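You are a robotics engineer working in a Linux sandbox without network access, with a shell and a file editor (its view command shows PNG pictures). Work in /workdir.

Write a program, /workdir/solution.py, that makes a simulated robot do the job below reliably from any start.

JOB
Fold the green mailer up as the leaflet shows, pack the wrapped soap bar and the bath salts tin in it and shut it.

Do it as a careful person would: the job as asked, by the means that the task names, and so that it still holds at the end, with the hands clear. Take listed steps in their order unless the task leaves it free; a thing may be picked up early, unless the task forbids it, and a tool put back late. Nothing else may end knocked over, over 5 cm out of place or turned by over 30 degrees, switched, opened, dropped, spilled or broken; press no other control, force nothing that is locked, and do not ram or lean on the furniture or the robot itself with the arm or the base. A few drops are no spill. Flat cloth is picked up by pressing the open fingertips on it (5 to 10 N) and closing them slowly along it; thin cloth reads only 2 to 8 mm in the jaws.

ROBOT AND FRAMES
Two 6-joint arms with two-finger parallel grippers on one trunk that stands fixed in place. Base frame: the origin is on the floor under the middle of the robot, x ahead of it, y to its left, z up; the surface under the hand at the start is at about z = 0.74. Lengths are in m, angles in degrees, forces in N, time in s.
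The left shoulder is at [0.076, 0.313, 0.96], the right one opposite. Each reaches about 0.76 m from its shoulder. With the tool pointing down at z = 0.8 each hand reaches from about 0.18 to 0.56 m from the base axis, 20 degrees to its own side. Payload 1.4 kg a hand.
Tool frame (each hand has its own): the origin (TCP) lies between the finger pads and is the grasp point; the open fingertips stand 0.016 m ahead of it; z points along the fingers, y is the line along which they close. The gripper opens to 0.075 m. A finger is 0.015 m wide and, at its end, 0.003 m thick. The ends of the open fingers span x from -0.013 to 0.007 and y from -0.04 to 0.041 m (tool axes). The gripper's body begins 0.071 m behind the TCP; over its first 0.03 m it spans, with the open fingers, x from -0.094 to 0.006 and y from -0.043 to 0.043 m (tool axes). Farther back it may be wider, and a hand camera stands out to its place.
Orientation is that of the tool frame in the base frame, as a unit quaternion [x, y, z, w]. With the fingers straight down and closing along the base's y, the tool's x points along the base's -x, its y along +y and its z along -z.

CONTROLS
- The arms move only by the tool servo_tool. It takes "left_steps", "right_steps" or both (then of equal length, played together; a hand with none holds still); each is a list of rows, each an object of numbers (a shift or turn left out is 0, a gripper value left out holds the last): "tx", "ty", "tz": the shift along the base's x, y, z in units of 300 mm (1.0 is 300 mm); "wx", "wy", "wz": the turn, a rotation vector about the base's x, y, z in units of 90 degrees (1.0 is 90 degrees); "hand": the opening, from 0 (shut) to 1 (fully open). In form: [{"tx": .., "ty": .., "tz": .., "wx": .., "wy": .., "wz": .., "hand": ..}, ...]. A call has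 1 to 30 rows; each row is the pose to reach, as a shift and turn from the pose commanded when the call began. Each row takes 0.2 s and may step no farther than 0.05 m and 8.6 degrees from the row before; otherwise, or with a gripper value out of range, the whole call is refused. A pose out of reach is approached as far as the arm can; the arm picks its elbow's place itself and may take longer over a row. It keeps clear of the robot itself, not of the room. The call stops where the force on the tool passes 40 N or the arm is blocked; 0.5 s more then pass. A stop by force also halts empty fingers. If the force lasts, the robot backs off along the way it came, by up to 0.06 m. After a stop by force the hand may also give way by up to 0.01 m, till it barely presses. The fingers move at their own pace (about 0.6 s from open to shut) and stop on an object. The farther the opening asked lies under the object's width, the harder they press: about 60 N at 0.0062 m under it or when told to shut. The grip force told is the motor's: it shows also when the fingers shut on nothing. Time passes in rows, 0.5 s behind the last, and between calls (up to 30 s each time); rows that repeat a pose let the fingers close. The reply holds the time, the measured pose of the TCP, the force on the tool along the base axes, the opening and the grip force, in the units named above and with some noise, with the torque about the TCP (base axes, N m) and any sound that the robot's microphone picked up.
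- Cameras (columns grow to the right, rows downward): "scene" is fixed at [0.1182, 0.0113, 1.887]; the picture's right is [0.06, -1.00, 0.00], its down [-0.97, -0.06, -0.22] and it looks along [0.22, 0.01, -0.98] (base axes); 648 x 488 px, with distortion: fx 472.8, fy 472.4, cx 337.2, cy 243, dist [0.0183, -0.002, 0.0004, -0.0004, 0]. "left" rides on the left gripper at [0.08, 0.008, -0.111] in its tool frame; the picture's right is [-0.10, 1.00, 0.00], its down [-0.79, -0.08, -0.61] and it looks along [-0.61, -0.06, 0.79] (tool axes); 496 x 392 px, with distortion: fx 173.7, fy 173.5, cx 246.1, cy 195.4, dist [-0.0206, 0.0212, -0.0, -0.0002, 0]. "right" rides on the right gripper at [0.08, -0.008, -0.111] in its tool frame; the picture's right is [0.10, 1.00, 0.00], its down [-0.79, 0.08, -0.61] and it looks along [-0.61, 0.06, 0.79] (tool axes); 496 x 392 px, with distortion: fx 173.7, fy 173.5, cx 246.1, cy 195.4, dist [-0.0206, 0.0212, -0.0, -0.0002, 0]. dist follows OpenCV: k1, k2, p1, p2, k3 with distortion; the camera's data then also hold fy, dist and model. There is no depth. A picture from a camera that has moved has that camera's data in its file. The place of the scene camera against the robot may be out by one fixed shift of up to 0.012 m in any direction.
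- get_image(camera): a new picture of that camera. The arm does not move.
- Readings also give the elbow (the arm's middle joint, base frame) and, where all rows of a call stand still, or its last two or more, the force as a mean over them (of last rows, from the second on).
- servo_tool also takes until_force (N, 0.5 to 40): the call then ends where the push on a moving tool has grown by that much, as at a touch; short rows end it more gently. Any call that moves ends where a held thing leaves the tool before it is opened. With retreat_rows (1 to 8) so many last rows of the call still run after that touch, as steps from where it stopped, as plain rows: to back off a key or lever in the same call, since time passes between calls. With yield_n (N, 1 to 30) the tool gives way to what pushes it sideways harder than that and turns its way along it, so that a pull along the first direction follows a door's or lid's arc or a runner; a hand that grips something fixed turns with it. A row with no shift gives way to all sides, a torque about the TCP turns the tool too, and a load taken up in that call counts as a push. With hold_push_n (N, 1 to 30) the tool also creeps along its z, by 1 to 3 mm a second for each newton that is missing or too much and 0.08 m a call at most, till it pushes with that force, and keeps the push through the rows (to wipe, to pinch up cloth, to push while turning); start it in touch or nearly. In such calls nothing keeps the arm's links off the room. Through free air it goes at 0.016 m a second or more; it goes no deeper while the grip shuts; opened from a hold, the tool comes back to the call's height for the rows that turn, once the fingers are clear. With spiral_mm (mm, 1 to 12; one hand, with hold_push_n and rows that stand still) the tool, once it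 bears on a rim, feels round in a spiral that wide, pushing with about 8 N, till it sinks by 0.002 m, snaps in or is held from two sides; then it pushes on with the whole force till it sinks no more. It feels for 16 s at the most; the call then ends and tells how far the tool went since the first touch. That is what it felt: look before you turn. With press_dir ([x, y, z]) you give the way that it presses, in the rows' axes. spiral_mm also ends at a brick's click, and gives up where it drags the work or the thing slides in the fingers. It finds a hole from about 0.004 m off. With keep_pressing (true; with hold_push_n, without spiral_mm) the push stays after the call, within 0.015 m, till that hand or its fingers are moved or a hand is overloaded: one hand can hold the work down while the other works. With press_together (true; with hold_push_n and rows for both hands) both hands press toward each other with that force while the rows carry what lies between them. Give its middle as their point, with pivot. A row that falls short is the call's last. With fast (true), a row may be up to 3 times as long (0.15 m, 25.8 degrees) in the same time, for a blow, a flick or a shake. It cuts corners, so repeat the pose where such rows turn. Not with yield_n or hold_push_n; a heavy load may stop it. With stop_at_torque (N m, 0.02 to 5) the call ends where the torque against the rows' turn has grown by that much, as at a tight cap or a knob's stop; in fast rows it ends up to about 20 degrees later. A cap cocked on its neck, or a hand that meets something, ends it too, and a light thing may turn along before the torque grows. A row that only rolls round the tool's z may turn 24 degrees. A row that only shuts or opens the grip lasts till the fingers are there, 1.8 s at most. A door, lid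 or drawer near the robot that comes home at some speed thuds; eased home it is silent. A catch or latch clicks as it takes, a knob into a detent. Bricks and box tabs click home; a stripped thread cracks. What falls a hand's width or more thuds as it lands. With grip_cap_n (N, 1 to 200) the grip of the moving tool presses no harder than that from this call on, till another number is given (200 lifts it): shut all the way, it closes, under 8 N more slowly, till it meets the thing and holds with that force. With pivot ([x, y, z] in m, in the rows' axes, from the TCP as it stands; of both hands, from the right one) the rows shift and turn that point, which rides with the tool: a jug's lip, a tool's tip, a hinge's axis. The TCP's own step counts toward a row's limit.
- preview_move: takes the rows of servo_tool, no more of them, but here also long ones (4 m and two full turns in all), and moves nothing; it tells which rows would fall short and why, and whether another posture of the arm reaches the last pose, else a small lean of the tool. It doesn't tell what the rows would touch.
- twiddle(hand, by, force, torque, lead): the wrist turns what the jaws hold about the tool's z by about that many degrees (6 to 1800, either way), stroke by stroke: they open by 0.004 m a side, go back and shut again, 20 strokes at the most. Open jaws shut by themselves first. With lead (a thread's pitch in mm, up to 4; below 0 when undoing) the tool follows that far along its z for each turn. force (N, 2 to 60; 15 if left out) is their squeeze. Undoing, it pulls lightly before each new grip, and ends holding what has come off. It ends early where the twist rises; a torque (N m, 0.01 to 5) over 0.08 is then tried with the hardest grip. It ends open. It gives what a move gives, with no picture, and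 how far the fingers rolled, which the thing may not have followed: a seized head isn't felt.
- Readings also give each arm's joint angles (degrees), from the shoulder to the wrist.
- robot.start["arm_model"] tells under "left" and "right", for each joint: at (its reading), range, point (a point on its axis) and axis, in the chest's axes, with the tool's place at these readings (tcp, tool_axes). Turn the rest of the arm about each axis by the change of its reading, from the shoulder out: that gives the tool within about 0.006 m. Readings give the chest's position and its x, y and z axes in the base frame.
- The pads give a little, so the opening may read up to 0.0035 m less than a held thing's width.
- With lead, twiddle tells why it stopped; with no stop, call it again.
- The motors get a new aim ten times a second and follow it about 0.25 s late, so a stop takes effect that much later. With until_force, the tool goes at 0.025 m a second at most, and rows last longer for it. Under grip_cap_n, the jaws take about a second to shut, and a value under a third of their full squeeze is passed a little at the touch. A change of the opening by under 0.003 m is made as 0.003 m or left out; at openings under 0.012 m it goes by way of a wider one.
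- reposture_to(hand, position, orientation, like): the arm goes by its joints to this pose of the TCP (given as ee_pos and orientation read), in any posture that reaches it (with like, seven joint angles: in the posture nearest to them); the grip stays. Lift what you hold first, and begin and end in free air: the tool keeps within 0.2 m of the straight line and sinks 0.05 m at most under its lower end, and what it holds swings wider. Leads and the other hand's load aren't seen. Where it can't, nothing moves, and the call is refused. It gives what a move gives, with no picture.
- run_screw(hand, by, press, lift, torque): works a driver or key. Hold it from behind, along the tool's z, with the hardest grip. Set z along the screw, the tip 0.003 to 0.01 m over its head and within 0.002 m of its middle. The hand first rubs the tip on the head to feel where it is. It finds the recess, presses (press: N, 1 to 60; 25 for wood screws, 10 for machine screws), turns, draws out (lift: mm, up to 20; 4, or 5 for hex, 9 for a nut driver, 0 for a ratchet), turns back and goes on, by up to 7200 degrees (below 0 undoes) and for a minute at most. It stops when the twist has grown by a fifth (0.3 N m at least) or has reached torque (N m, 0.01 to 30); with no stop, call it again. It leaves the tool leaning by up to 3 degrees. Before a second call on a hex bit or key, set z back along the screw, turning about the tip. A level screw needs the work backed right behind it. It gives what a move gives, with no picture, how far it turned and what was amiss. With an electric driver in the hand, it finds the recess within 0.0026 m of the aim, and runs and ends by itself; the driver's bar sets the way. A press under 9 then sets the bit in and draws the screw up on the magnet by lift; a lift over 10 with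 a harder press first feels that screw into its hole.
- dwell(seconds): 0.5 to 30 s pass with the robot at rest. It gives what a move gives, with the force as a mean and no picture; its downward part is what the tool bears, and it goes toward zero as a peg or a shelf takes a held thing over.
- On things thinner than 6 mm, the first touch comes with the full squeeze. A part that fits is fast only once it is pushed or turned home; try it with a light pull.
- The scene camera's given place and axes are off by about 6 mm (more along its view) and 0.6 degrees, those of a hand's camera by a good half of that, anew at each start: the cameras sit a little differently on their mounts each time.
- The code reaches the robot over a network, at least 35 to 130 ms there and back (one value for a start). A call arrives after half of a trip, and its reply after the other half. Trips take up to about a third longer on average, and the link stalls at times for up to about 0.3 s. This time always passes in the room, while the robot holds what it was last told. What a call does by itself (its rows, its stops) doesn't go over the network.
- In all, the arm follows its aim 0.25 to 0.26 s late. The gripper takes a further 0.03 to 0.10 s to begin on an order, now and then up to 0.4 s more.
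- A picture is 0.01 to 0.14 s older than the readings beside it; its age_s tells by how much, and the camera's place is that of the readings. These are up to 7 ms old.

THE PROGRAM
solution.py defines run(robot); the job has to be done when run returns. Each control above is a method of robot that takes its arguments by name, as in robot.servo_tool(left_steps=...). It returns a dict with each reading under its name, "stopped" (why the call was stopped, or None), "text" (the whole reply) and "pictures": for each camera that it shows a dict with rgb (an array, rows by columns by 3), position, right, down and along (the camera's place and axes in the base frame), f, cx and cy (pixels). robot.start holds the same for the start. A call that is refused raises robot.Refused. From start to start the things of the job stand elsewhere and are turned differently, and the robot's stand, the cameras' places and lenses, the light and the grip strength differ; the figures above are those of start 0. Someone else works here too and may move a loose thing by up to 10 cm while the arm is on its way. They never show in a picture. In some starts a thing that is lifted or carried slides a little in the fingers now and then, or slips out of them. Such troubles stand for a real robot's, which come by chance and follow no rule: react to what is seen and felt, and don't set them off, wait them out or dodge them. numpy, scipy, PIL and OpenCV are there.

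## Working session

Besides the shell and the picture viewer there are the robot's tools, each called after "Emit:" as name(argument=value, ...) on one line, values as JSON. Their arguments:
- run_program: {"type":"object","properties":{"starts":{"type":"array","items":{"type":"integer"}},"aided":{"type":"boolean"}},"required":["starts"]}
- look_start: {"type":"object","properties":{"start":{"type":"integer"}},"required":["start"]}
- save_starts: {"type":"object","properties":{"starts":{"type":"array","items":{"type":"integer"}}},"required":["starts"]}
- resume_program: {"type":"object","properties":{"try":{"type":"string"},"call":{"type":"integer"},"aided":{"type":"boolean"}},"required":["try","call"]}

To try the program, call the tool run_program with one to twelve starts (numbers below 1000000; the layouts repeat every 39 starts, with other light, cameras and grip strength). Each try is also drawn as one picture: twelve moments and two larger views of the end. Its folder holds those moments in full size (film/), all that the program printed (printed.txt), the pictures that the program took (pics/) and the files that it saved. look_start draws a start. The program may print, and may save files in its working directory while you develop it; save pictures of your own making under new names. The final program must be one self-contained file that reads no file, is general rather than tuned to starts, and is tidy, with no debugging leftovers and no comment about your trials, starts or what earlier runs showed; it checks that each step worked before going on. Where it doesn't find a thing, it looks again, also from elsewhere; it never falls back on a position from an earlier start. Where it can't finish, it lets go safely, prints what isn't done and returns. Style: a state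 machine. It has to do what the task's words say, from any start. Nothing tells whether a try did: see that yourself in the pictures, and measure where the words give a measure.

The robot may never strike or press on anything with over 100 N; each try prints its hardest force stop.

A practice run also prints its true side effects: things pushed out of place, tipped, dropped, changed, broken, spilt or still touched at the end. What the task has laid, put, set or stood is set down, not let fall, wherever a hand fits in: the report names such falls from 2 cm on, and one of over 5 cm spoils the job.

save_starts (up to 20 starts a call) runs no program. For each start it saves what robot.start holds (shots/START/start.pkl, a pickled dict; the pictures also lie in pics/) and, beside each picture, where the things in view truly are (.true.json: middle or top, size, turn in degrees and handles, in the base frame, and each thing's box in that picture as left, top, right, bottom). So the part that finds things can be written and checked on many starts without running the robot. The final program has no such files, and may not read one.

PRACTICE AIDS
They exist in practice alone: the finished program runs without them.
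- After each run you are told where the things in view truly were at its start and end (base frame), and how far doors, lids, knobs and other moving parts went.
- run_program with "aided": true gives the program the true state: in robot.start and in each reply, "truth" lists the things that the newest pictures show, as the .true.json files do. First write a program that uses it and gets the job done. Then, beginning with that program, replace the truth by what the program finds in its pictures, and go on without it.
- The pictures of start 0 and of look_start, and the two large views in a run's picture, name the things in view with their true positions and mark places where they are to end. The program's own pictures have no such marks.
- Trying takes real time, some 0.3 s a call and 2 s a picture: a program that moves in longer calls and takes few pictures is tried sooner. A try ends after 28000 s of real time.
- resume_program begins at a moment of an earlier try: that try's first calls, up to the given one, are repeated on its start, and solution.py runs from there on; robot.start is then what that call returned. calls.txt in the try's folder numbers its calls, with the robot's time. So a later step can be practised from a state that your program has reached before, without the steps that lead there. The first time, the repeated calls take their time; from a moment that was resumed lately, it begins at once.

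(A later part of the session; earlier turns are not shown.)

```bash
cd /workdir && ./lg 300 | grep -v "^left_\|^right_\|^chest"
```

```text
== /workdir/runs/021_start8
[50]  M [0.369, 0.003, 0.741] yaw -92.0 tilt 0 
force 8 speed 0.06 out 0 w 0 rot 0
    [373.6 174.9 740.3] [ 352.2 -183.6  740.6] 0.377 0.361 [0.369, 0.002, 0.741] -92.0 [0.5, 0.5, 11.1] [0.3, -0.7, 11.0]
    [409.3 173.4 740.3] [ 384.1 -183.3  740.3] 0.408 0.389 [0.399, 0.003, 0.741] -93.0 [-7.2, 1.2, 7.6] [-7.3, -0.6, 7.3]
    [436.4 171.9 740.4] [ 411.1 -183.1  739.9] 0.432 0.413 [0.423, 0.003, 0.741] -93.0 [-8.2, 1.0, 7.5] [-7.7, -1.2, 7.3]
[58]  M [0.422, 0.003, 0.741] yaw -93.0 tilt 0 
force 8 speed 0.015 out 0 w 0 rot 0
    [426.8 173.5 739.6] [ 402.9 -183.6  739.4] 0.432 0.413 [0.422, 0.003, 0.741] -93.0 [-2.7, 0.0, 10.3] [0.7, 1.2, 10.1]
    [398.8 173.  740.5] [ 371.5 -183.9  740.7] 0.408 0.387 [0.397, 0.002, 0.741] -93.0 [5.9, 0.0, 5.7] [4.5, 0.8, 5.7]
    [372.  173.5 740.6] [ 347.  -184.6  740.9] 0.383 0.364 [0.374, 0.001, 0.741] -93.0 [6.5, -1.0, 6.1] [6.5, 1.2, 7.4]
[66]  M [0.374, 0.001, 0.741] yaw -93.0 tilt 0 
force 8 speed 0.15 out 0 w 0 rot 0
    [380.1 173.7 740.1] [ 354.3 -186.1  740.3] 0.383 0.365 [0.374, 0.001, 0.741] -93.0 [-0.3, -0.5, 11.4] [-0.4, 0.8, 11.0]
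    [417.6 172.2 740.2] [ 388.7 -185.9  740.6] 0.416 0.395 [0.405, 0.001, 0.741] -93.0 [-7.1, 1.3, 5.9] [-6.2, -1.3, 6.9]
    [445.5 171.  739.9] [ 415.8 -185.2  740.1] 0.441 0.418 [0.429, 0.001, 0.741] -94.0 [-8.0, 1.6, 7.0] [-7.7, -0.7, 8.8]
[74]  M [0.429, 0.001, 0.741] yaw -93.0 tilt 0 
force 16 speed 0.06 out 0 w 0 rot 0
    [434.8 172.6 738.6] [ 406.7 -186.6  737.9] 0.441 0.418 [0.429, 0.001, 0.741] -93.0 [-0.4, -0.4, 18.1] [-0.5, 1.9, 18.8]
    [397.6 172.1 738.8] [ 369.3 -186.3  739. ] 0.411 0.387 [0.399, 0.001, 0.741] -94.0 [6.3, -2.0, 11.6] [5.2, 1.1, 13.9]
    [361.9 172.  739.2] [ 329.6 -188.2  739.7] 0.377 0.353 [0.365, 0.0, 0.741] -94.0 [6.0, -1.2, 12.8] [7.7, 1.5, 13.4]
[82]  M [0.367, -0.001, 0.741] yaw -93.0 tilt 0 
force 3 speed 0.06 out 0 w 0 rot 0
    [375.3 172.1 740.6] [ 348.2 -189.   741.1] 0.378 0.356 [0.367, -0.001, 0.741] -93.0 [0.6, -0.2, 6.8] [-0.1, -1.6, 5.0]
    [405.7 168.7 740.6] [ 376.6 -188.1  741. ] 0.402 0.377 [0.39, -0.001, 0.741] -94.0 [-4.6, 2.3, 2.6] [-5.0, -2.1, 3.1]
    [432.  167.8 740.4] [ 404.2 -186.4  740.7] 0.423 0.396 [0.41, 0.0, 0.741] -94.0 [-6.0, 1.5, 2.4] [-7.3, -1.6, 3.0]
[90]  M [0.41, 0.0, 0.741] yaw -94.0 tilt 0 
force 8 speed 0.06 out 0 w 0.05 rot 0
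    [419.8 172.1 739.8] [ 387.8 -189.7  740. ] 0.423 0.396 [0.41, 0.0, 0.741] -94.0 [-1.0, 0.1, 9.1] [-0.2, -0.4, 9.3]
    [392.4 171.7 740.9] [ 359.3 -188.3  741.2] 0.402 0.374 [0.388, 0.0, 0.741] -94.0 [5.9, -1.7, 5.8] [6.5, 1.0, 5.6]
    [366.7 171.1 741.1] [ 334.8 -188.2  741.6] 0.38 0.354 [0.367, 0.0, 0.741] -94.0 [6.2, -2.1, 5.2] [5.5, 2.3, 5.6]
[98]  M [0.367, 0.0, 0.741] yaw -94.0 tilt 0 
force 8 speed 0.06 out 20 w 0 rot 0
    [374.9 173.9 742.2] [ 343.4 -187.2  742.5] 0.38 0.354 [0.367, 0.0, 0.741] -94.0 [0.2, -1.6, 14.1] [-0.9, 1.0, 13.1]
    [400.1 173.2 742.5] [ 362.  -188.9  742.8] 0.4 0.368 [0.384, -0.001, 0.741] -95.0 [-6.8, 0.6, 10.3] [-7.4, -0.6, 13.9]
    [437.5 172.1 742.7] [ 397.  -188.4  742.3] 0.434 0.4 [0.417, 0.0, 0.741] -95.0 [-5.6, 0.8, 7.2] [-7.4, -0.9, 9.8]
[106]  M [0.417, 0.0, 0.741] yaw -95.0 tilt 0 
force 8 speed 0.06 out -10 w 0 rot 0
    [431.7 170.4 740.5] [ 393.1 -186.9  740.2] 0.434 0.4 [0.417, 0.0, 0.741] -95.0 [-2.2, 1.9, 9.5] [-2.4, -0.8, 10.8]
    [401.3 169.6 741.6] [ 363.7 -186.6  741.9] 0.407 0.374 [0.391, -0.001, 0.741] -95.0 [6.9, -2.5, 7.4] [6.0, 1.0, 5.4]
    [374.4 169.  741.7] [ 336.8 -186.7  742.3] 0.381 0.348 [0.365, -0.002, 0.741] -95.0 [6.7, -1.9, 7.0] [6.3, 0.9, 6.3]
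[114]  M [0.365, -0.002, 0.741] yaw -95.0 tilt 0 
force 8 speed 0.06 out 0 w 0 rot 1
    [377.9 170.1 740.5] [ 339.6 -188.2  740.6] 0.382 0.349 [0.365, -0.002, 0.741] -95.0 [1.7, -1.0, 10.8] [-0.7, 0.9, 10.5]
    [351.7 170.6 740.7] [ 370.9 -186.8  740.8] 0.362 0.373 [0.368, -0.001, 0.741] -88.0 [6.1, -1.9, 5.6] [-7.9, 0.4, 8.7]
    [325.9 170.3 741. ] [ 398.7 -184.3  740.1] 0.341 0.391 [0.366, 0.001, 0.741] -82.0 [7.1, -0.5, 5.2] [-8.7, -0.6, 7.5]
[122]  M [0.366, 0.001, 0.741] yaw -82.0 tilt 0 
force 8 speed 0.06 out 0 w 0 rot 1
    [338.  172.8 740.8] [ 381.4 -186.8  739.9] 0.341 0.391 [0.366, 0.001, 0.741] -82.0 [-0.3, -0.4, 10.6] [0.9, -0.4, 10.1]
    [369.9 170.9 740.6] [ 352.9 -188.5  741.1] 0.367 0.37 [0.369, -0.001, 0.741] -89.0 [-6.7, 0.8, 7.6] [6.2, 0.8, 6.0]
    [398.5 167.4 740.6] [ 323.1 -187.4  741.6] 0.388 0.344 [0.366, -0.002, 0.741] -97.0 [-7.8, 0.7, 8.4] [5.2, 1.4, 7.4]
   TEXT 130 left hand out of reach, approached as far as the arm can: row 7 (row 7: the arm would meet the robot's body; short by 0.006 m and 0.0 degrees)
clock: 132.0
left hand out of reach, approached as far as the arm can: row 7 (row 7: the arm would meet the robot's body; short by 0.006 m and 0.0 degrees)
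left joints allow a turn about the tool's z of: [0.0, -90.0]
SAVED call 130 t=130.0 end
```

```bash
cd /workdir && ls . src exp tmp runs 2>/dev/null | head -150 && wc -l src/*.py exp/dev.py exp/ops.py && cat mk.py lg
```

```text
.:
exp
lg
mk.py
pics
runs
shots
solution.py
src
start0
tmp

exp:
cam.py
dev.py
e1.py
e10.py
e11.py
e12.py
e13.py
e14.py
e15.py
e2.py
e3.py
e4.py
e5.py
e6.py
e7.py
e8.py
e9.py
kin.py
lib0.py
model.py
ops.py

runs:
003_start8
004_start8
005_start8
006_start20
006_start8
007_start8
008_start8
009_start8
010_start8
011_start8
012_start8
013_start8
014_start8
015_start8
016_start8
017_start8
018_start8
019_start8
020_start8
021_start8

src:
a_geo.py
b_cam.py
c_arm.py
d_rig.py
e_model.py
f_see.py
g_job.py

tmp:
base.py
cal.pkl
cal.py
cal2.py
fr.py
fr2.py
geo.py
leaf.png
left.png
m.png
mont.py
o2.py
ortho.py
right.png
sheet0.png
sheet1.png
sheet2.png
sheet3.png
sheet4.png
t1.py
tips.py
tr.py
  106 src/a_geo.py
   53 src/b_cam.py
  110 src/c_arm.py
  128 src/d_rig.py
   95 src/e_model.py
  153 src/f_see.py
   43 src/g_job.py
   76 exp/dev.py
   35 exp/ops.py
  799 total
#!/usr/bin/env python3
"""mk.py exp.py [state.pkl] : builds a development solution.py"""
import sys,glob,base64,zlib,os
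src=''.join(open(f).read() for f in sorted(glob.glob('/workdir/src/[a-y]_*.py')))
st='None' if len(sys.argv)<3 else repr(base64.b64encode(zlib.compress(open(sys.argv[2],'rb').read())).decode())
ops=open('/workdir/exp/ops.py').read() if os.path.exists('/workdir/exp/ops.py') else ''
open('/workdir/solution.py','w').write(src+open('/workdir/exp/dev.py').read()+f'\nSTATE={st}\n'+ops+open(sys.argv[1]).read())
compile(open('/workdir/solution.py').read(),'solution.py','exec')
#!/bin/bash
# lg [n]: logs of the last run(s)
for d in $(ls -d /workdir/runs/* | grep "$(ls -d /workdir/runs/* | tail -1 | sed 's/_start.*//')"); do echo "== $d"; cat $d/log.txt | cut -c1-${1:-230}; done
```

```bash
cd /workdir && cat src/a_geo.py src/b_cam.py src/c_arm.py
```

```text
import numpy as np
import cv2
from scipy.optimize import least_squares
from scipy.spatial.transform import Rotation

TABLE = 0.740                 # height of the table top
CARD = 0.002                  # thickness of the board
SIDES = ('left', 'right')
UP = np.array([0.0, 0.0, 1.0])
DOWN = np.diag([-1.0, 1.0, -1.0])      # fingers straight down, camera toward the robot


class Trouble(Exception):
    """A step did not work."""


# ---------------------------------------------------------------- geometry

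def vec(*a):
    return np.array(a, float)


def mm(*a):
    return np.array(a, float) / 1000


def unit(v):
    return np.asarray(v, float) / (np.linalg.norm(v) + 1e-12)


def skew(a):
    return np.array([[0, -a[2], a[1]], [a[2], 0, -a[0]], [-a[1], a[0], 0]], float)


def spin(w):
    """Rotation matrix of a rotation vector."""
    return cv2.Rodrigues(np.asarray(w, float))[0]


def rotvec(R):
    return Rotation.from_matrix(R).as_rotvec()


def turn(axis, degrees):
    return spin(unit(axis) * np.radians(degrees))


def rx(degrees):
    return turn((1, 0, 0), degrees)


def ry(degrees):
    return turn((0, 1, 0), degrees)


def rz(degrees):
    return turn((0, 0, 1), degrees)


def wrap(degrees):
    return (degrees + 180) % 360 - 180


def heading(v):
    return np.degrees(np.arctan2(v[1], v[0]))


def aim(z, x):
    """The tool's axes with the fingers along z and the camera side toward x."""
    z = unit(z)
    x = unit(np.asarray(x, float) - z * np.dot(x, z))
    return np.column_stack([x, np.cross(z, x), z])


class Pose:
    """A rigid transform; pose @ pose chains them, pose(points) maps points."""

    def __init__(self, t=(0, 0, 0), R=None):
        self.t = np.array(t, float)
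        self.R = np.eye(3) if R is None else R

    def __matmul__(self, other):
        return Pose(self.R @ other.t + self.t, self.R @ other.R)

    def __call__(self, points):
        return points @ self.R.T + self.t

    def inverse(self):
        return Pose(-self.R.T @ self.t, self.R.T)

    def nudged(self, x):
        """Shifted by x[:3] and turned about its origin by x[3:], in the outer axes."""
        return Pose(self.t + x[:3], spin(x[3:]) @ self.R)

    def minus(self, other):
        return np.r_[self.t - other.t, rotvec(self.R @ other.R.T)]


def sin(degrees):
    return np.sin(np.radians(degrees))


def cos(degrees):
    return np.cos(np.radians(degrees))


# ---------------------------------------------------------------- pictures

class View:
    """A picture with its lens and its camera's pose."""

    def __init__(self, picture, name):
        self.name = name
        self.rgb = picture['rgb']
        self.h, self.w = self.rgb.shape[:2]
        axes = np.column_stack([picture['right'], picture['down'], picture['along']])
        self.told = Pose(picture['position'], Rotation.from_matrix(axes).as_matrix())
        self.pose = self.told
        self.f = vec(picture['f'], picture.get('fy', picture['f']))
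        self.c = vec(picture['cx'], picture['cy'])
        self.k = np.array(picture.get('dist', np.zeros(5)), float)
        self.colour = self.rgb.astype(np.float32)
        soft = cv2.GaussianBlur(self.colour, (0, 0), 0.7)
        self.soft = soft
        self.green = (soft[..., 1] - (soft[..., 0] + soft[..., 2]) / 2) / (soft.sum(-1) + 30)

    def lens(self, P):
        z = np.maximum(P[..., 2], 1e-3)
        x, y = np.clip(P[..., 0] / z, -2.2, 2.2), np.clip(P[..., 1] / z, -2.2, 2.2)
        r2, k = x * x + y * y, self.k
        g = 1 + r2 * (k[0] + r2 * (k[1] + r2 * k[4]))
        u = x * g + 2 * k[2] * x * y + k[3] * (r2 + 2 * x * x)
        v = y * g + k[2] * (r2 + 2 * y * y) + 2 * k[3] * x * y
        return np.stack([u, v], -1) * self.f + self.c

    def project(self, points, pose=None):
        pose = pose or self.pose
        return self.lens((points - pose.t) @ pose.R)

    def inside(self, uv, border=0):
        return (uv >= border).all(-1) & (uv <= vec(self.w, self.h) - 1 - border).all(-1)

    def rays(self, uv):
        K = np.array([[self.f[0], 0, self.c[0]], [0, self.f[1], self.c[1]], [0, 0, 1]])
        flat = cv2.undistortPointsIter(np.asarray(uv, float).reshape(-1, 1, 2), K, self.k, None, None,
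                                       (cv2.TERM_CRITERIA_COUNT, 20, 0)).reshape(-1, 2)
        return np.column_stack([flat, np.ones(len(flat))]) @ self.pose.R.T

    def on_level(self, uv, z):
        rays = self.rays(uv)
        return self.pose.t + rays * ((z - self.pose.t[2]) / rays[:, 2])[:, None]


def sample(image, uv):
    """The image's values at an array of places of shape (rows, columns, 2)."""
    uv = uv.astype(np.float32)
    return cv2.remap(image, uv[..., 0], uv[..., 1], cv2.INTER_LINEAR, borderMode=cv2.BORDER_REPLICATE)


# ---------------------------------------------------------------- the arms

JOINTS = [0, 1, 3, 4, 5, 6]                       # the joints that exist, of the seven that are read
STIFFNESS = vec(80, 80, 80, 10, 10, 10)           # N m per radian
PLAY = np.radians([0.15, 0.04, 0.0, 0.05, 0.15, 0.13])
TIP = Pose(mm(0, 0, 16))                          # the end of the fingers, from the TCP
OPENING = 0.075
BODY_FRONT, BODY_TOP = 0.172, 0.852               # the robot's own platform, which the hands keep clear of
HAND_BALLS = np.array([mm(0, 0, 0, 6), mm(80, 0, -127, 24), mm(-10, 40, -90, 8), mm(-10, -40, -90, 8),
                       mm(-90, 40, -90, 8), mm(-90, -40, -90, 8), mm(-44, 0, -150, 38), mm(-44, 0, -250, 38)])


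class Arm:
    """One arm's kinematics, and the difference between where it is read to be and where it is."""

    def __init__(self, name, start):
        model, chest = start['arm_model'][name], np.array(start['chest position'])
        self.name = name
        self.side = 1 if name == 'left' else -1
        self.at = np.radians(model['at'])[JOINTS]
        self.range = np.radians(model['range'])[JOINTS]
        self.points = np.array(model['point'])[JOINTS] + chest
        self.axes = np.array([unit(a) for a in np.array(model['axis'])[JOINTS]])
        self.cross = [skew(a) for a in self.axes]
        self.cross2 = [K @ K for K in self.cross]
        self.tcp = Pose(np.array(model['tcp']) + chest,
                        Rotation.from_matrix(np.transpose(model['tool_axes'])).as_matrix())
        self.ordered = self.reading(start)
        self.q = self.solve(self.ordered, self.at)[0]
        self.told_mount = self.ordered.inverse() @ View(start['pictures'][name], name).told
        self.lag = np.zeros(6)
        self.opening = start[name + '_width']
        self.errors = np.zeros(16)                # joint zeros, camera mount, sag
        self.tip_in_camera = self.told_mount.inverse() @ TIP

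    def reading(self, reply):
        return Pose(reply[self.name + '_ee_pos'], Rotation.from_quat(reply[self.name + '_orientation']).as_matrix())

    def chain(self, q):
        """The TCP's pose, and each joint's point and axis."""
        R, t, points, axes = np.eye(3), np.zeros(3), np.zeros((6, 3)), np.zeros((6, 3))
        sines, cosines = np.sin(q - self.at), np.cos(q - self.at)
        for i in range(6):
            points[i], axes[i] = R @ self.points[i] + t, R @ self.axes[i]
            R = R @ (np.eye(3) + sines[i] * self.cross[i] + (1 - cosines[i]) * self.cross2[i])
            t = points[i] - R @ self.points[i]
        return Pose(t, R) @ self.tcp, points, axes

    def solve(self, goal, q):
        """Joint angles near q that put the TCP at the goal, and by how far they miss it."""
        q = q.copy()
        for _ in range(50):
            pose, points, axes = self.chain(q)
            miss = np.r_[goal.t - pose.t, 0.2 * cv2.Rodrigues(goal.R @ pose.R.T)[0].ravel()]
            if np.linalg.norm(miss) < 2e-5:
                break
            J = np.vstack([np.cross(axes, pose.t - points).T, 0.2 * axes.T])
            step = np.linalg.solve(J.T @ J + 1e-6 * np.eye(6), J.T @ miss)
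            q += step * min(1, 0.3 / np.abs(step).max())
            q = np.clip(q, self.range[:, 0] - 0.5, self.range[:, 1] + 0.5)
            q[2] = max(q[2], 0.0)
        return q, np.linalg.norm(miss)

    def weight(self, q):
        """The share of a full load that gravity puts on each joint."""
        pose, points, axes = self.chain(q)
        centres = np.array([(points[1] + points[2]) / 2, (points[2] + points[3]) / 2, points[4], pose(mm(-45, 0, -100))])
        masses = vec(1.5, 1.0, 0.7, 0.6)
        torque = [axes[j] @ np.cross(masses[k:] @ (centres[k:] - points[j]), -9.8 * UP)
                  for j, k in enumerate((0, 0, 1, 2, 3, 3))]
        return np.array(torque) / vec(1, 6, 4, 1, 1, 1)

    def slack(self, q, errors):
        """True joint angles less those that are read."""
        return errors[:6] + self.weight(q) * np.r_[0, np.radians([0.15, 0.8, 0.4, 0.8]) + errors[12:], 0]

    def mount(self, errors):
        return self.told_mount.nudged(errors[6:12])

    def camera_pose(self, q, lag, errors=None):
        errors = self.errors if errors is None else errors
        return self.chain(q + self.slack(q, errors) - PLAY * lag)[0] @ self.mount(errors)

    def tip_pose(self, q=None):
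        """Where the fingertips truly are."""
        return self.camera_pose(self.q if q is None else q, self.lag) @ self.tip_in_camera

    def angles_for(self, tip, q):
        """The readings at which the fingertips truly stand at this pose, and the room left to the joints' ends."""
        goal = tip @ (self.mount(self.errors) @ self.tip_in_camera).inverse()
        true, miss = self.solve(goal, q + self.errors[:6])
        q = true - self.slack(true, self.errors)
        room = np.degrees(np.minimum(q - self.range[:, 0], self.range[:, 1] - q).min())
        balls = tip(HAND_BALLS[:, :3]) - HAND_BALLS[:, 3:]
        clear = np.maximum(balls[:, 0] - BODY_FRONT, balls[:, 2] - BODY_TOP).min()
        return q, (min(room, clear * 1000) if miss < 1e-3 else -90.0)

    def order_for(self, q, lag):
        """The order that leaves the joints at q, when each comes there in the sense of lag."""
        load = self.weight(q)
        friction = vec(0.30, 0.27, 0.0, 0.48, 0.58, 0.58) + vec(0, 0.58, 0.63, 0.25, 0.9, 0) * np.abs(load)
        droop = vec(0, 0.06, 0.04, 0.3, 1.1, 0) * load
        return q + np.radians(friction * lag - droop)

    def give(self, q, force):
        """The joint orders beyond the arm's place that make the fingertips push with this force."""
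        pose, points, axes = self.chain(q)
        return np.cross(axes, pose(TIP.t) - points) @ force / STIFFNESS
```

```bash
cd /workdir && cat src/d_rig.py src/e_model.py src/g_job.py
```

```text
# ---------------------------------------------------------------- moving

class Key:
    """A pose of the fingertips on a path, with the opening (m) and the push (N) to have there."""

    def __init__(self, t, R, grip=None, push=(0, 0, 0), wait=0, speed=None):
        self.pose = Pose(t, R)
        self.grip, self.push, self.wait, self.speed = grip, np.array(push, float), wait, speed


class Rig:
    """Both arms, moved by the true place of their fingertips, and the cameras."""

    def __init__(self, robot):
        self.robot = robot
        self.reply = robot.start
        self.arms = {name: Arm(name, robot.start) for name in SIDES}
        self.keys = {name: self.here(name) for name in SIDES}
        self.scene_pose = View(robot.start['pictures']['scene'], 'scene').told
        self.clicks = 0

    def tip(self, name):
        return self.arms[name].tip_pose()

    def here(self, name):
        pose = self.tip(name)
        return Key(pose.t, pose.R)

    def width(self, name):
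        return self.reply[name + '_width']

    def look(self, name):
        view = View(self.robot.get_image(camera=name)['pictures'][name], name)
        if name == 'scene':
            view.pose = self.scene_pose
        else:
            arm = self.arms[name]
            view.q, view.lag = arm.solve(view.told @ arm.told_mount.inverse(), arm.q)[0], arm.lag.copy()
            view.pose = arm.camera_pose(view.q, view.lag)
        return view

    def rows(self, paths, speed):
        """The paths cut into rows of 0.2 s: for each hand a list of (pose, grip, push)."""
        rows = {name: [] for name in paths}
        last = {name: self.keys[name] for name in paths}
        for i in range(max(len(path) for path in paths.values())):
            keys = {name: path[min(i, len(path) - 1)] for name, path in paths.items()}
            steps = {name: keys[name].pose.minus(last[name].pose) for name in paths}
            pace = 0.2 * min(key.speed or speed for key in keys.values())
            count = max(max(np.linalg.norm(s[:3]) / pace, np.linalg.norm(s[3:]) / min(0.12, 8 * pace))
                        for s in steps.values())
            count, wait = max(1, int(np.ceil(count))), max(key.wait for key in keys.values())
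            for name, key in keys.items():
                for k in [*range(1, count + 1), *[count] * wait]:
                    share = k / count
                    rows[name].append((last[name].pose.nudged(steps[name] * share), key.grip,
                                       last[name].push + (key.push - last[name].push) * share))
            last = keys
        return rows

    def room(self, name, keys, q=None):
        """The least room (degrees) that the joints have to their ends at these keys."""
        arm, least = self.arms[name], 90.0
        q = arm.q if q is None else q
        for key in keys:
            q, room = arm.angles_for(key.pose, q)
            least = min(least, room)
        return least

    def orders(self, name, rows):
        """TCP orders for these rows, with the joints' friction and the push allowed for."""
        arm = self.arms[name]
        q, lag, orders = arm.q, arm.lag.copy(), []
        for pose, grip, push in rows:
            new, room = arm.angles_for(pose, q)
            if room < 1.5:
                raise Trouble(f'the {name} hand cannot reach {np.round(pose.t, 3)}')
            moving = np.abs(new - q) > 3e-4
            lag = np.where(moving, np.sign(new - q), lag)
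            q = np.where(moving, new, q)
            orders.append((arm.chain(arm.order_for(new, lag) + arm.give(new, push))[0], grip))
        arm.lag = lag
        return orders

    def move(self, speed=0.15, settle=1, **paths):
        """Takes the hands through their keys together."""
        paths = {name: path if isinstance(path, list) else [path] for name, path in paths.items()}
        rows = self.rows(paths, speed)
        orders = {name: self.orders(name, r + r[-1:] * settle) for name, r in rows.items()}
        for name, path in paths.items():
            self.keys[name] = path[-1]
        self.send(orders)

    def send(self, orders):
        split = {name: [] for name in orders}
        last = {name: self.arms[name].ordered for name in orders}
        for row in zip(*orders.values()):
            steps = [pose.minus(last[name]) for name, (pose, _) in zip(orders, row)]
            count = int(max(max(np.linalg.norm(s[:3]) / 0.048, np.linalg.norm(s[3:]) / 0.145) for s in steps)) + 1
            for name, step, (pose, grip) in zip(orders, steps, row):
                split[name] += [(last[name].nudged(step * k / count), grip) for k in range(1, count + 1)]
                last[name] = pose
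        total = len(next(iter(split.values())))
        for first in range(0, total, 30):
            call = {}
            for name, rows in split.items():
                arm, steps = self.arms[name], []
                for pose, grip in rows[first:first + 30]:
                    step = pose.minus(arm.ordered) / np.repeat([0.3, np.pi / 2], 3)
                    steps.append(dict(zip(('tx', 'ty', 'tz', 'wx', 'wy', 'wz'), map(float, step))))
                    if grip is not None:
                        steps[-1]['hand'] = float(np.clip(grip / OPENING, 0, 1))
                call[name + '_steps'] = steps
                arm.ordered = pose
            self.take(self.robot.servo_tool(**call))
            if self.reply['stopped']:
                for name in split:
                    self.arms[name].ordered = self.arms[name].reading(self.reply)
                    self.keys[name] = self.here(name)
                raise Trouble(f"a move was stopped: {self.reply['stopped']}")

    def take(self, reply):
        self.reply = reply
        self.clicks += reply['text'].lower().count('click')
        for arm in self.arms.values():
            arm.q = arm.solve(arm.reading(reply), np.radians(reply[arm.name + '_joint angles'])[JOINTS])[0]


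# ---------------------------------------------------------------- the mailer's shape

def _panels():
    """The flat blank in mm, x to the right and y toward the lid.

    For each panel: the panel it hangs on, a point of its crease, the crease's axis, its outline.
    """
    ear = [(88.4, 58.5), (137, 58.5), (139.5, 61), (139.5, 101), (115, 114.5), (88.4, 116.5)]
    notch = [(-10.5, -117.6), (-7.4, -110.2), (0, -107.1), (7.4, -110.2), (10.5, -117.6)]
    corner = [(77.7, 227.3), (77.7, 263), (76, 271.5), (71.2, 279), (64, 283.8), (55.5, 285.5)]
    panels = {
        'base': (None, None, None, [(-90.8, -56), (90.8, -56), (90.8, 56), (-90.8, 56)]),
        'front': ('base', (0, -56), (-1, 0), [(-88.4, -56), (-88.4, -117.6), *notch, (88.4, -117.6), (88.4, -56)]),
        'back': ('base', (0, 56), (1, 0), [(-88.4, 56), (88.4, 56), (88.4, 118), (-88.4, 118)]),
        'lid': ('back', (0, 118), (1, 0), [(-82.6, 118), (82.6, 118), (82.6, 227.3), (-82.6, 227.3)]),
        'tuck': ('lid', (0, 227.3), (1, 0), corner + [(-x, y) for x, y in corner[::-1]])}
    for side, s in (('R', 1), ('L', -1)):
        for name, parent, x, outline in (
                ('outer', 'base', 90.8, [(90.8, -56), (152.8, -56), (152.8, 56), (90.8, 56)]),
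                ('top', 'outer' + side, 152.8, [(152.8, -53.6), (157.6, -53.6), (157.6, 53.6), (152.8, 53.6)]),
                ('inner', 'top' + side, 157.6, [(157.6, -53.6), (217, -50.5), (217, 50.5), (157.6, 53.6)]),
                ('earF', 'front', 88.4, [(x, -y) for x, y in ear[::-1]]),
                ('earB', 'back', 88.4, ear),
                ('wing', 'lid', 82.6, [(82.6, 122), (95, 124), (110, 134), (124, 150), (135.5, 167), (135.5, 204),
                                       (82.6, 223.5)])):
            panels[name + side] = (parent, (s * x, 0), (0, -s), [(s * a, b) for a, b in outline[::s]])
    return panels


PANELS = _panels()
NAMES = list(PANELS)
OUTLINE = {name: np.array([mm(x, y, 0) for x, y in panel[3]]) for name, panel in PANELS.items()}


def _along(outline, step):
    """Points along an outline, and its direction at each."""
    points, ways = [], []
    for a, b in zip(outline, np.roll(outline, -1, 0)):
        count = max(1, int(np.linalg.norm(b - a) / step))
        points += [a + (b - a) * (k + 0.5) / count for k in range(count)]
        ways += [unit(b - a)] * count
    return np.array(points), np.array(ways)


_RIMS = [_along(OUTLINE[name], 0.005) for name in NAMES]
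RIM, RIM_WAY = (np.vstack(part) for part in zip(*_RIMS))
RIM_PANEL = np.concatenate([np.full(len(points), i) for i, (points, _) in enumerate(_RIMS)])
FINE_OUTLINE = {name: np.array([a + (b - a) * k / 4 for a, b in zip(Q, np.roll(Q, -1, 0)) for k in range(4)])
                for name, Q in OUTLINE.items()}


class Mailer:
    """The mailer's pose and the angle of each crease, in degrees from flat."""

    def __init__(self, pose, angles=None):
        self.pose = pose
        self.angles = {name: 0.0 for name in NAMES[1:]} | (angles or {})
        self.panels = {'base': pose}
        for name, (parent, point, axis, _) in list(PANELS.items())[1:]:
            R, point = turn((*axis, 0), self.angles[name]), mm(*point, 0)
            self.panels[name] = self.panels[parent] @ Pose(point - R @ point, R)

    @staticmethod
    def lying(x, y, yaw, angles=None):
        return Mailer(Pose((x, y, TABLE + CARD / 2), rz(yaw)), angles)

    @property
    def yaw(self):
        return heading(self.pose.R[:, 0])

    def folded(self, **angles):
        return Mailer(self.pose, self.angles | angles)

    def at(self, x, y, z=0.0, panel='base'):
        """The place of a point given in mm in a panel's flat coordinates."""
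        return self.panels[panel](mm(x, y, z))

    def way(self, x, y, z=0.0, panel='base'):
        return self.panels[panel].R @ vec(x, y, z)

    def rim(self, chosen=slice(None)):
        R = np.array([self.panels[name].R for name in NAMES])[RIM_PANEL[chosen]]
        t = np.array([self.panels[name].t for name in NAMES])[RIM_PANEL[chosen]]
        return np.einsum('nij,nj->ni', R, RIM[chosen]) + t, np.einsum('nij,nj->ni', R, RIM_WAY[chosen])

    def silhouette(self, view, names=NAMES):
        mask = np.zeros((view.h, view.w), np.uint8)
        for name in names:
            points = (view.pose.inverse() @ self.panels[name])(FINE_OUTLINE[name])
            points = points[points[:, 2] > 0.01]
            if len(points) > 2:
                cv2.fillPoly(mask, [np.round(view.lens(points) * 16).astype(np.int32)], 1, shift=4)
        return mask


# ---------------------------------------------------------------- the job

def hand_axes(yaw, out=0.0, roll=0.0):
    """Fingers down with the camera on the side opposite the heading yaw; out tilts them toward that heading."""
    return rz(yaw) @ ry(-out) @ rx(roll) @ DOWN


class Job:
    def __init__(self, robot):
        self.rig = Rig(robot)
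        self.box = None

    def park_key(self, name, grip=None):
        side = self.rig.arms[name].side
        return Key((0.27, side * 0.36, 0.95), hand_axes(-side * 25), grip)

    def park(self, *names, grip=None):
        self.rig.move(speed=0.2, settle=1, **{name: self.park_key(name, grip) for name in names or SIDES})

    def survey(self):
        rig = self.rig
        self.park(grip=OPENING)
        views = [rig.look(name) for name in ('scene', *SIDES)]
        blank, score = search_blank(views)
        note('search', blank.pose.t, blank.yaw, score)
        shots = []
        for name in SIDES:
            side = rig.arms[name].side
            for x, y, z, yaw, out, roll in ((0.33, 0.10, 0.92, -20, 0, 0), (0.30, 0.02, 0.86, 10, 20, -15),
                                            (0.40, 0.02, 0.87, -50, 15, 15), (0.36, -0.03, 0.86, -90, 25, 0),
                                            (0.28, 0.04, 0.85, -100, -5, -15), (0.38, 0.12, 0.85, -110, 10, 25),
                                            (0.35, 0.14, 0.85, -45, -10, -10)):
                rig.move(speed=0.2, settle=2, **{name: Key((x, side * y, z), hand_axes(side * yaw, out, side * roll))})
                shots.append(rig.look(name))
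            self.park(name)
        self.box = calibrate(rig, blank, shots)
        scene = rig.look('scene')
        if locate_camera(scene, self.box, (16, 10, 5, 3, 3)) is not None:
            rig.scene_pose = scene.pose
        note('blank', self.box.pose.t, self.box.yaw, 'scene', scene.pose.minus(scene.told))
        return shots
```

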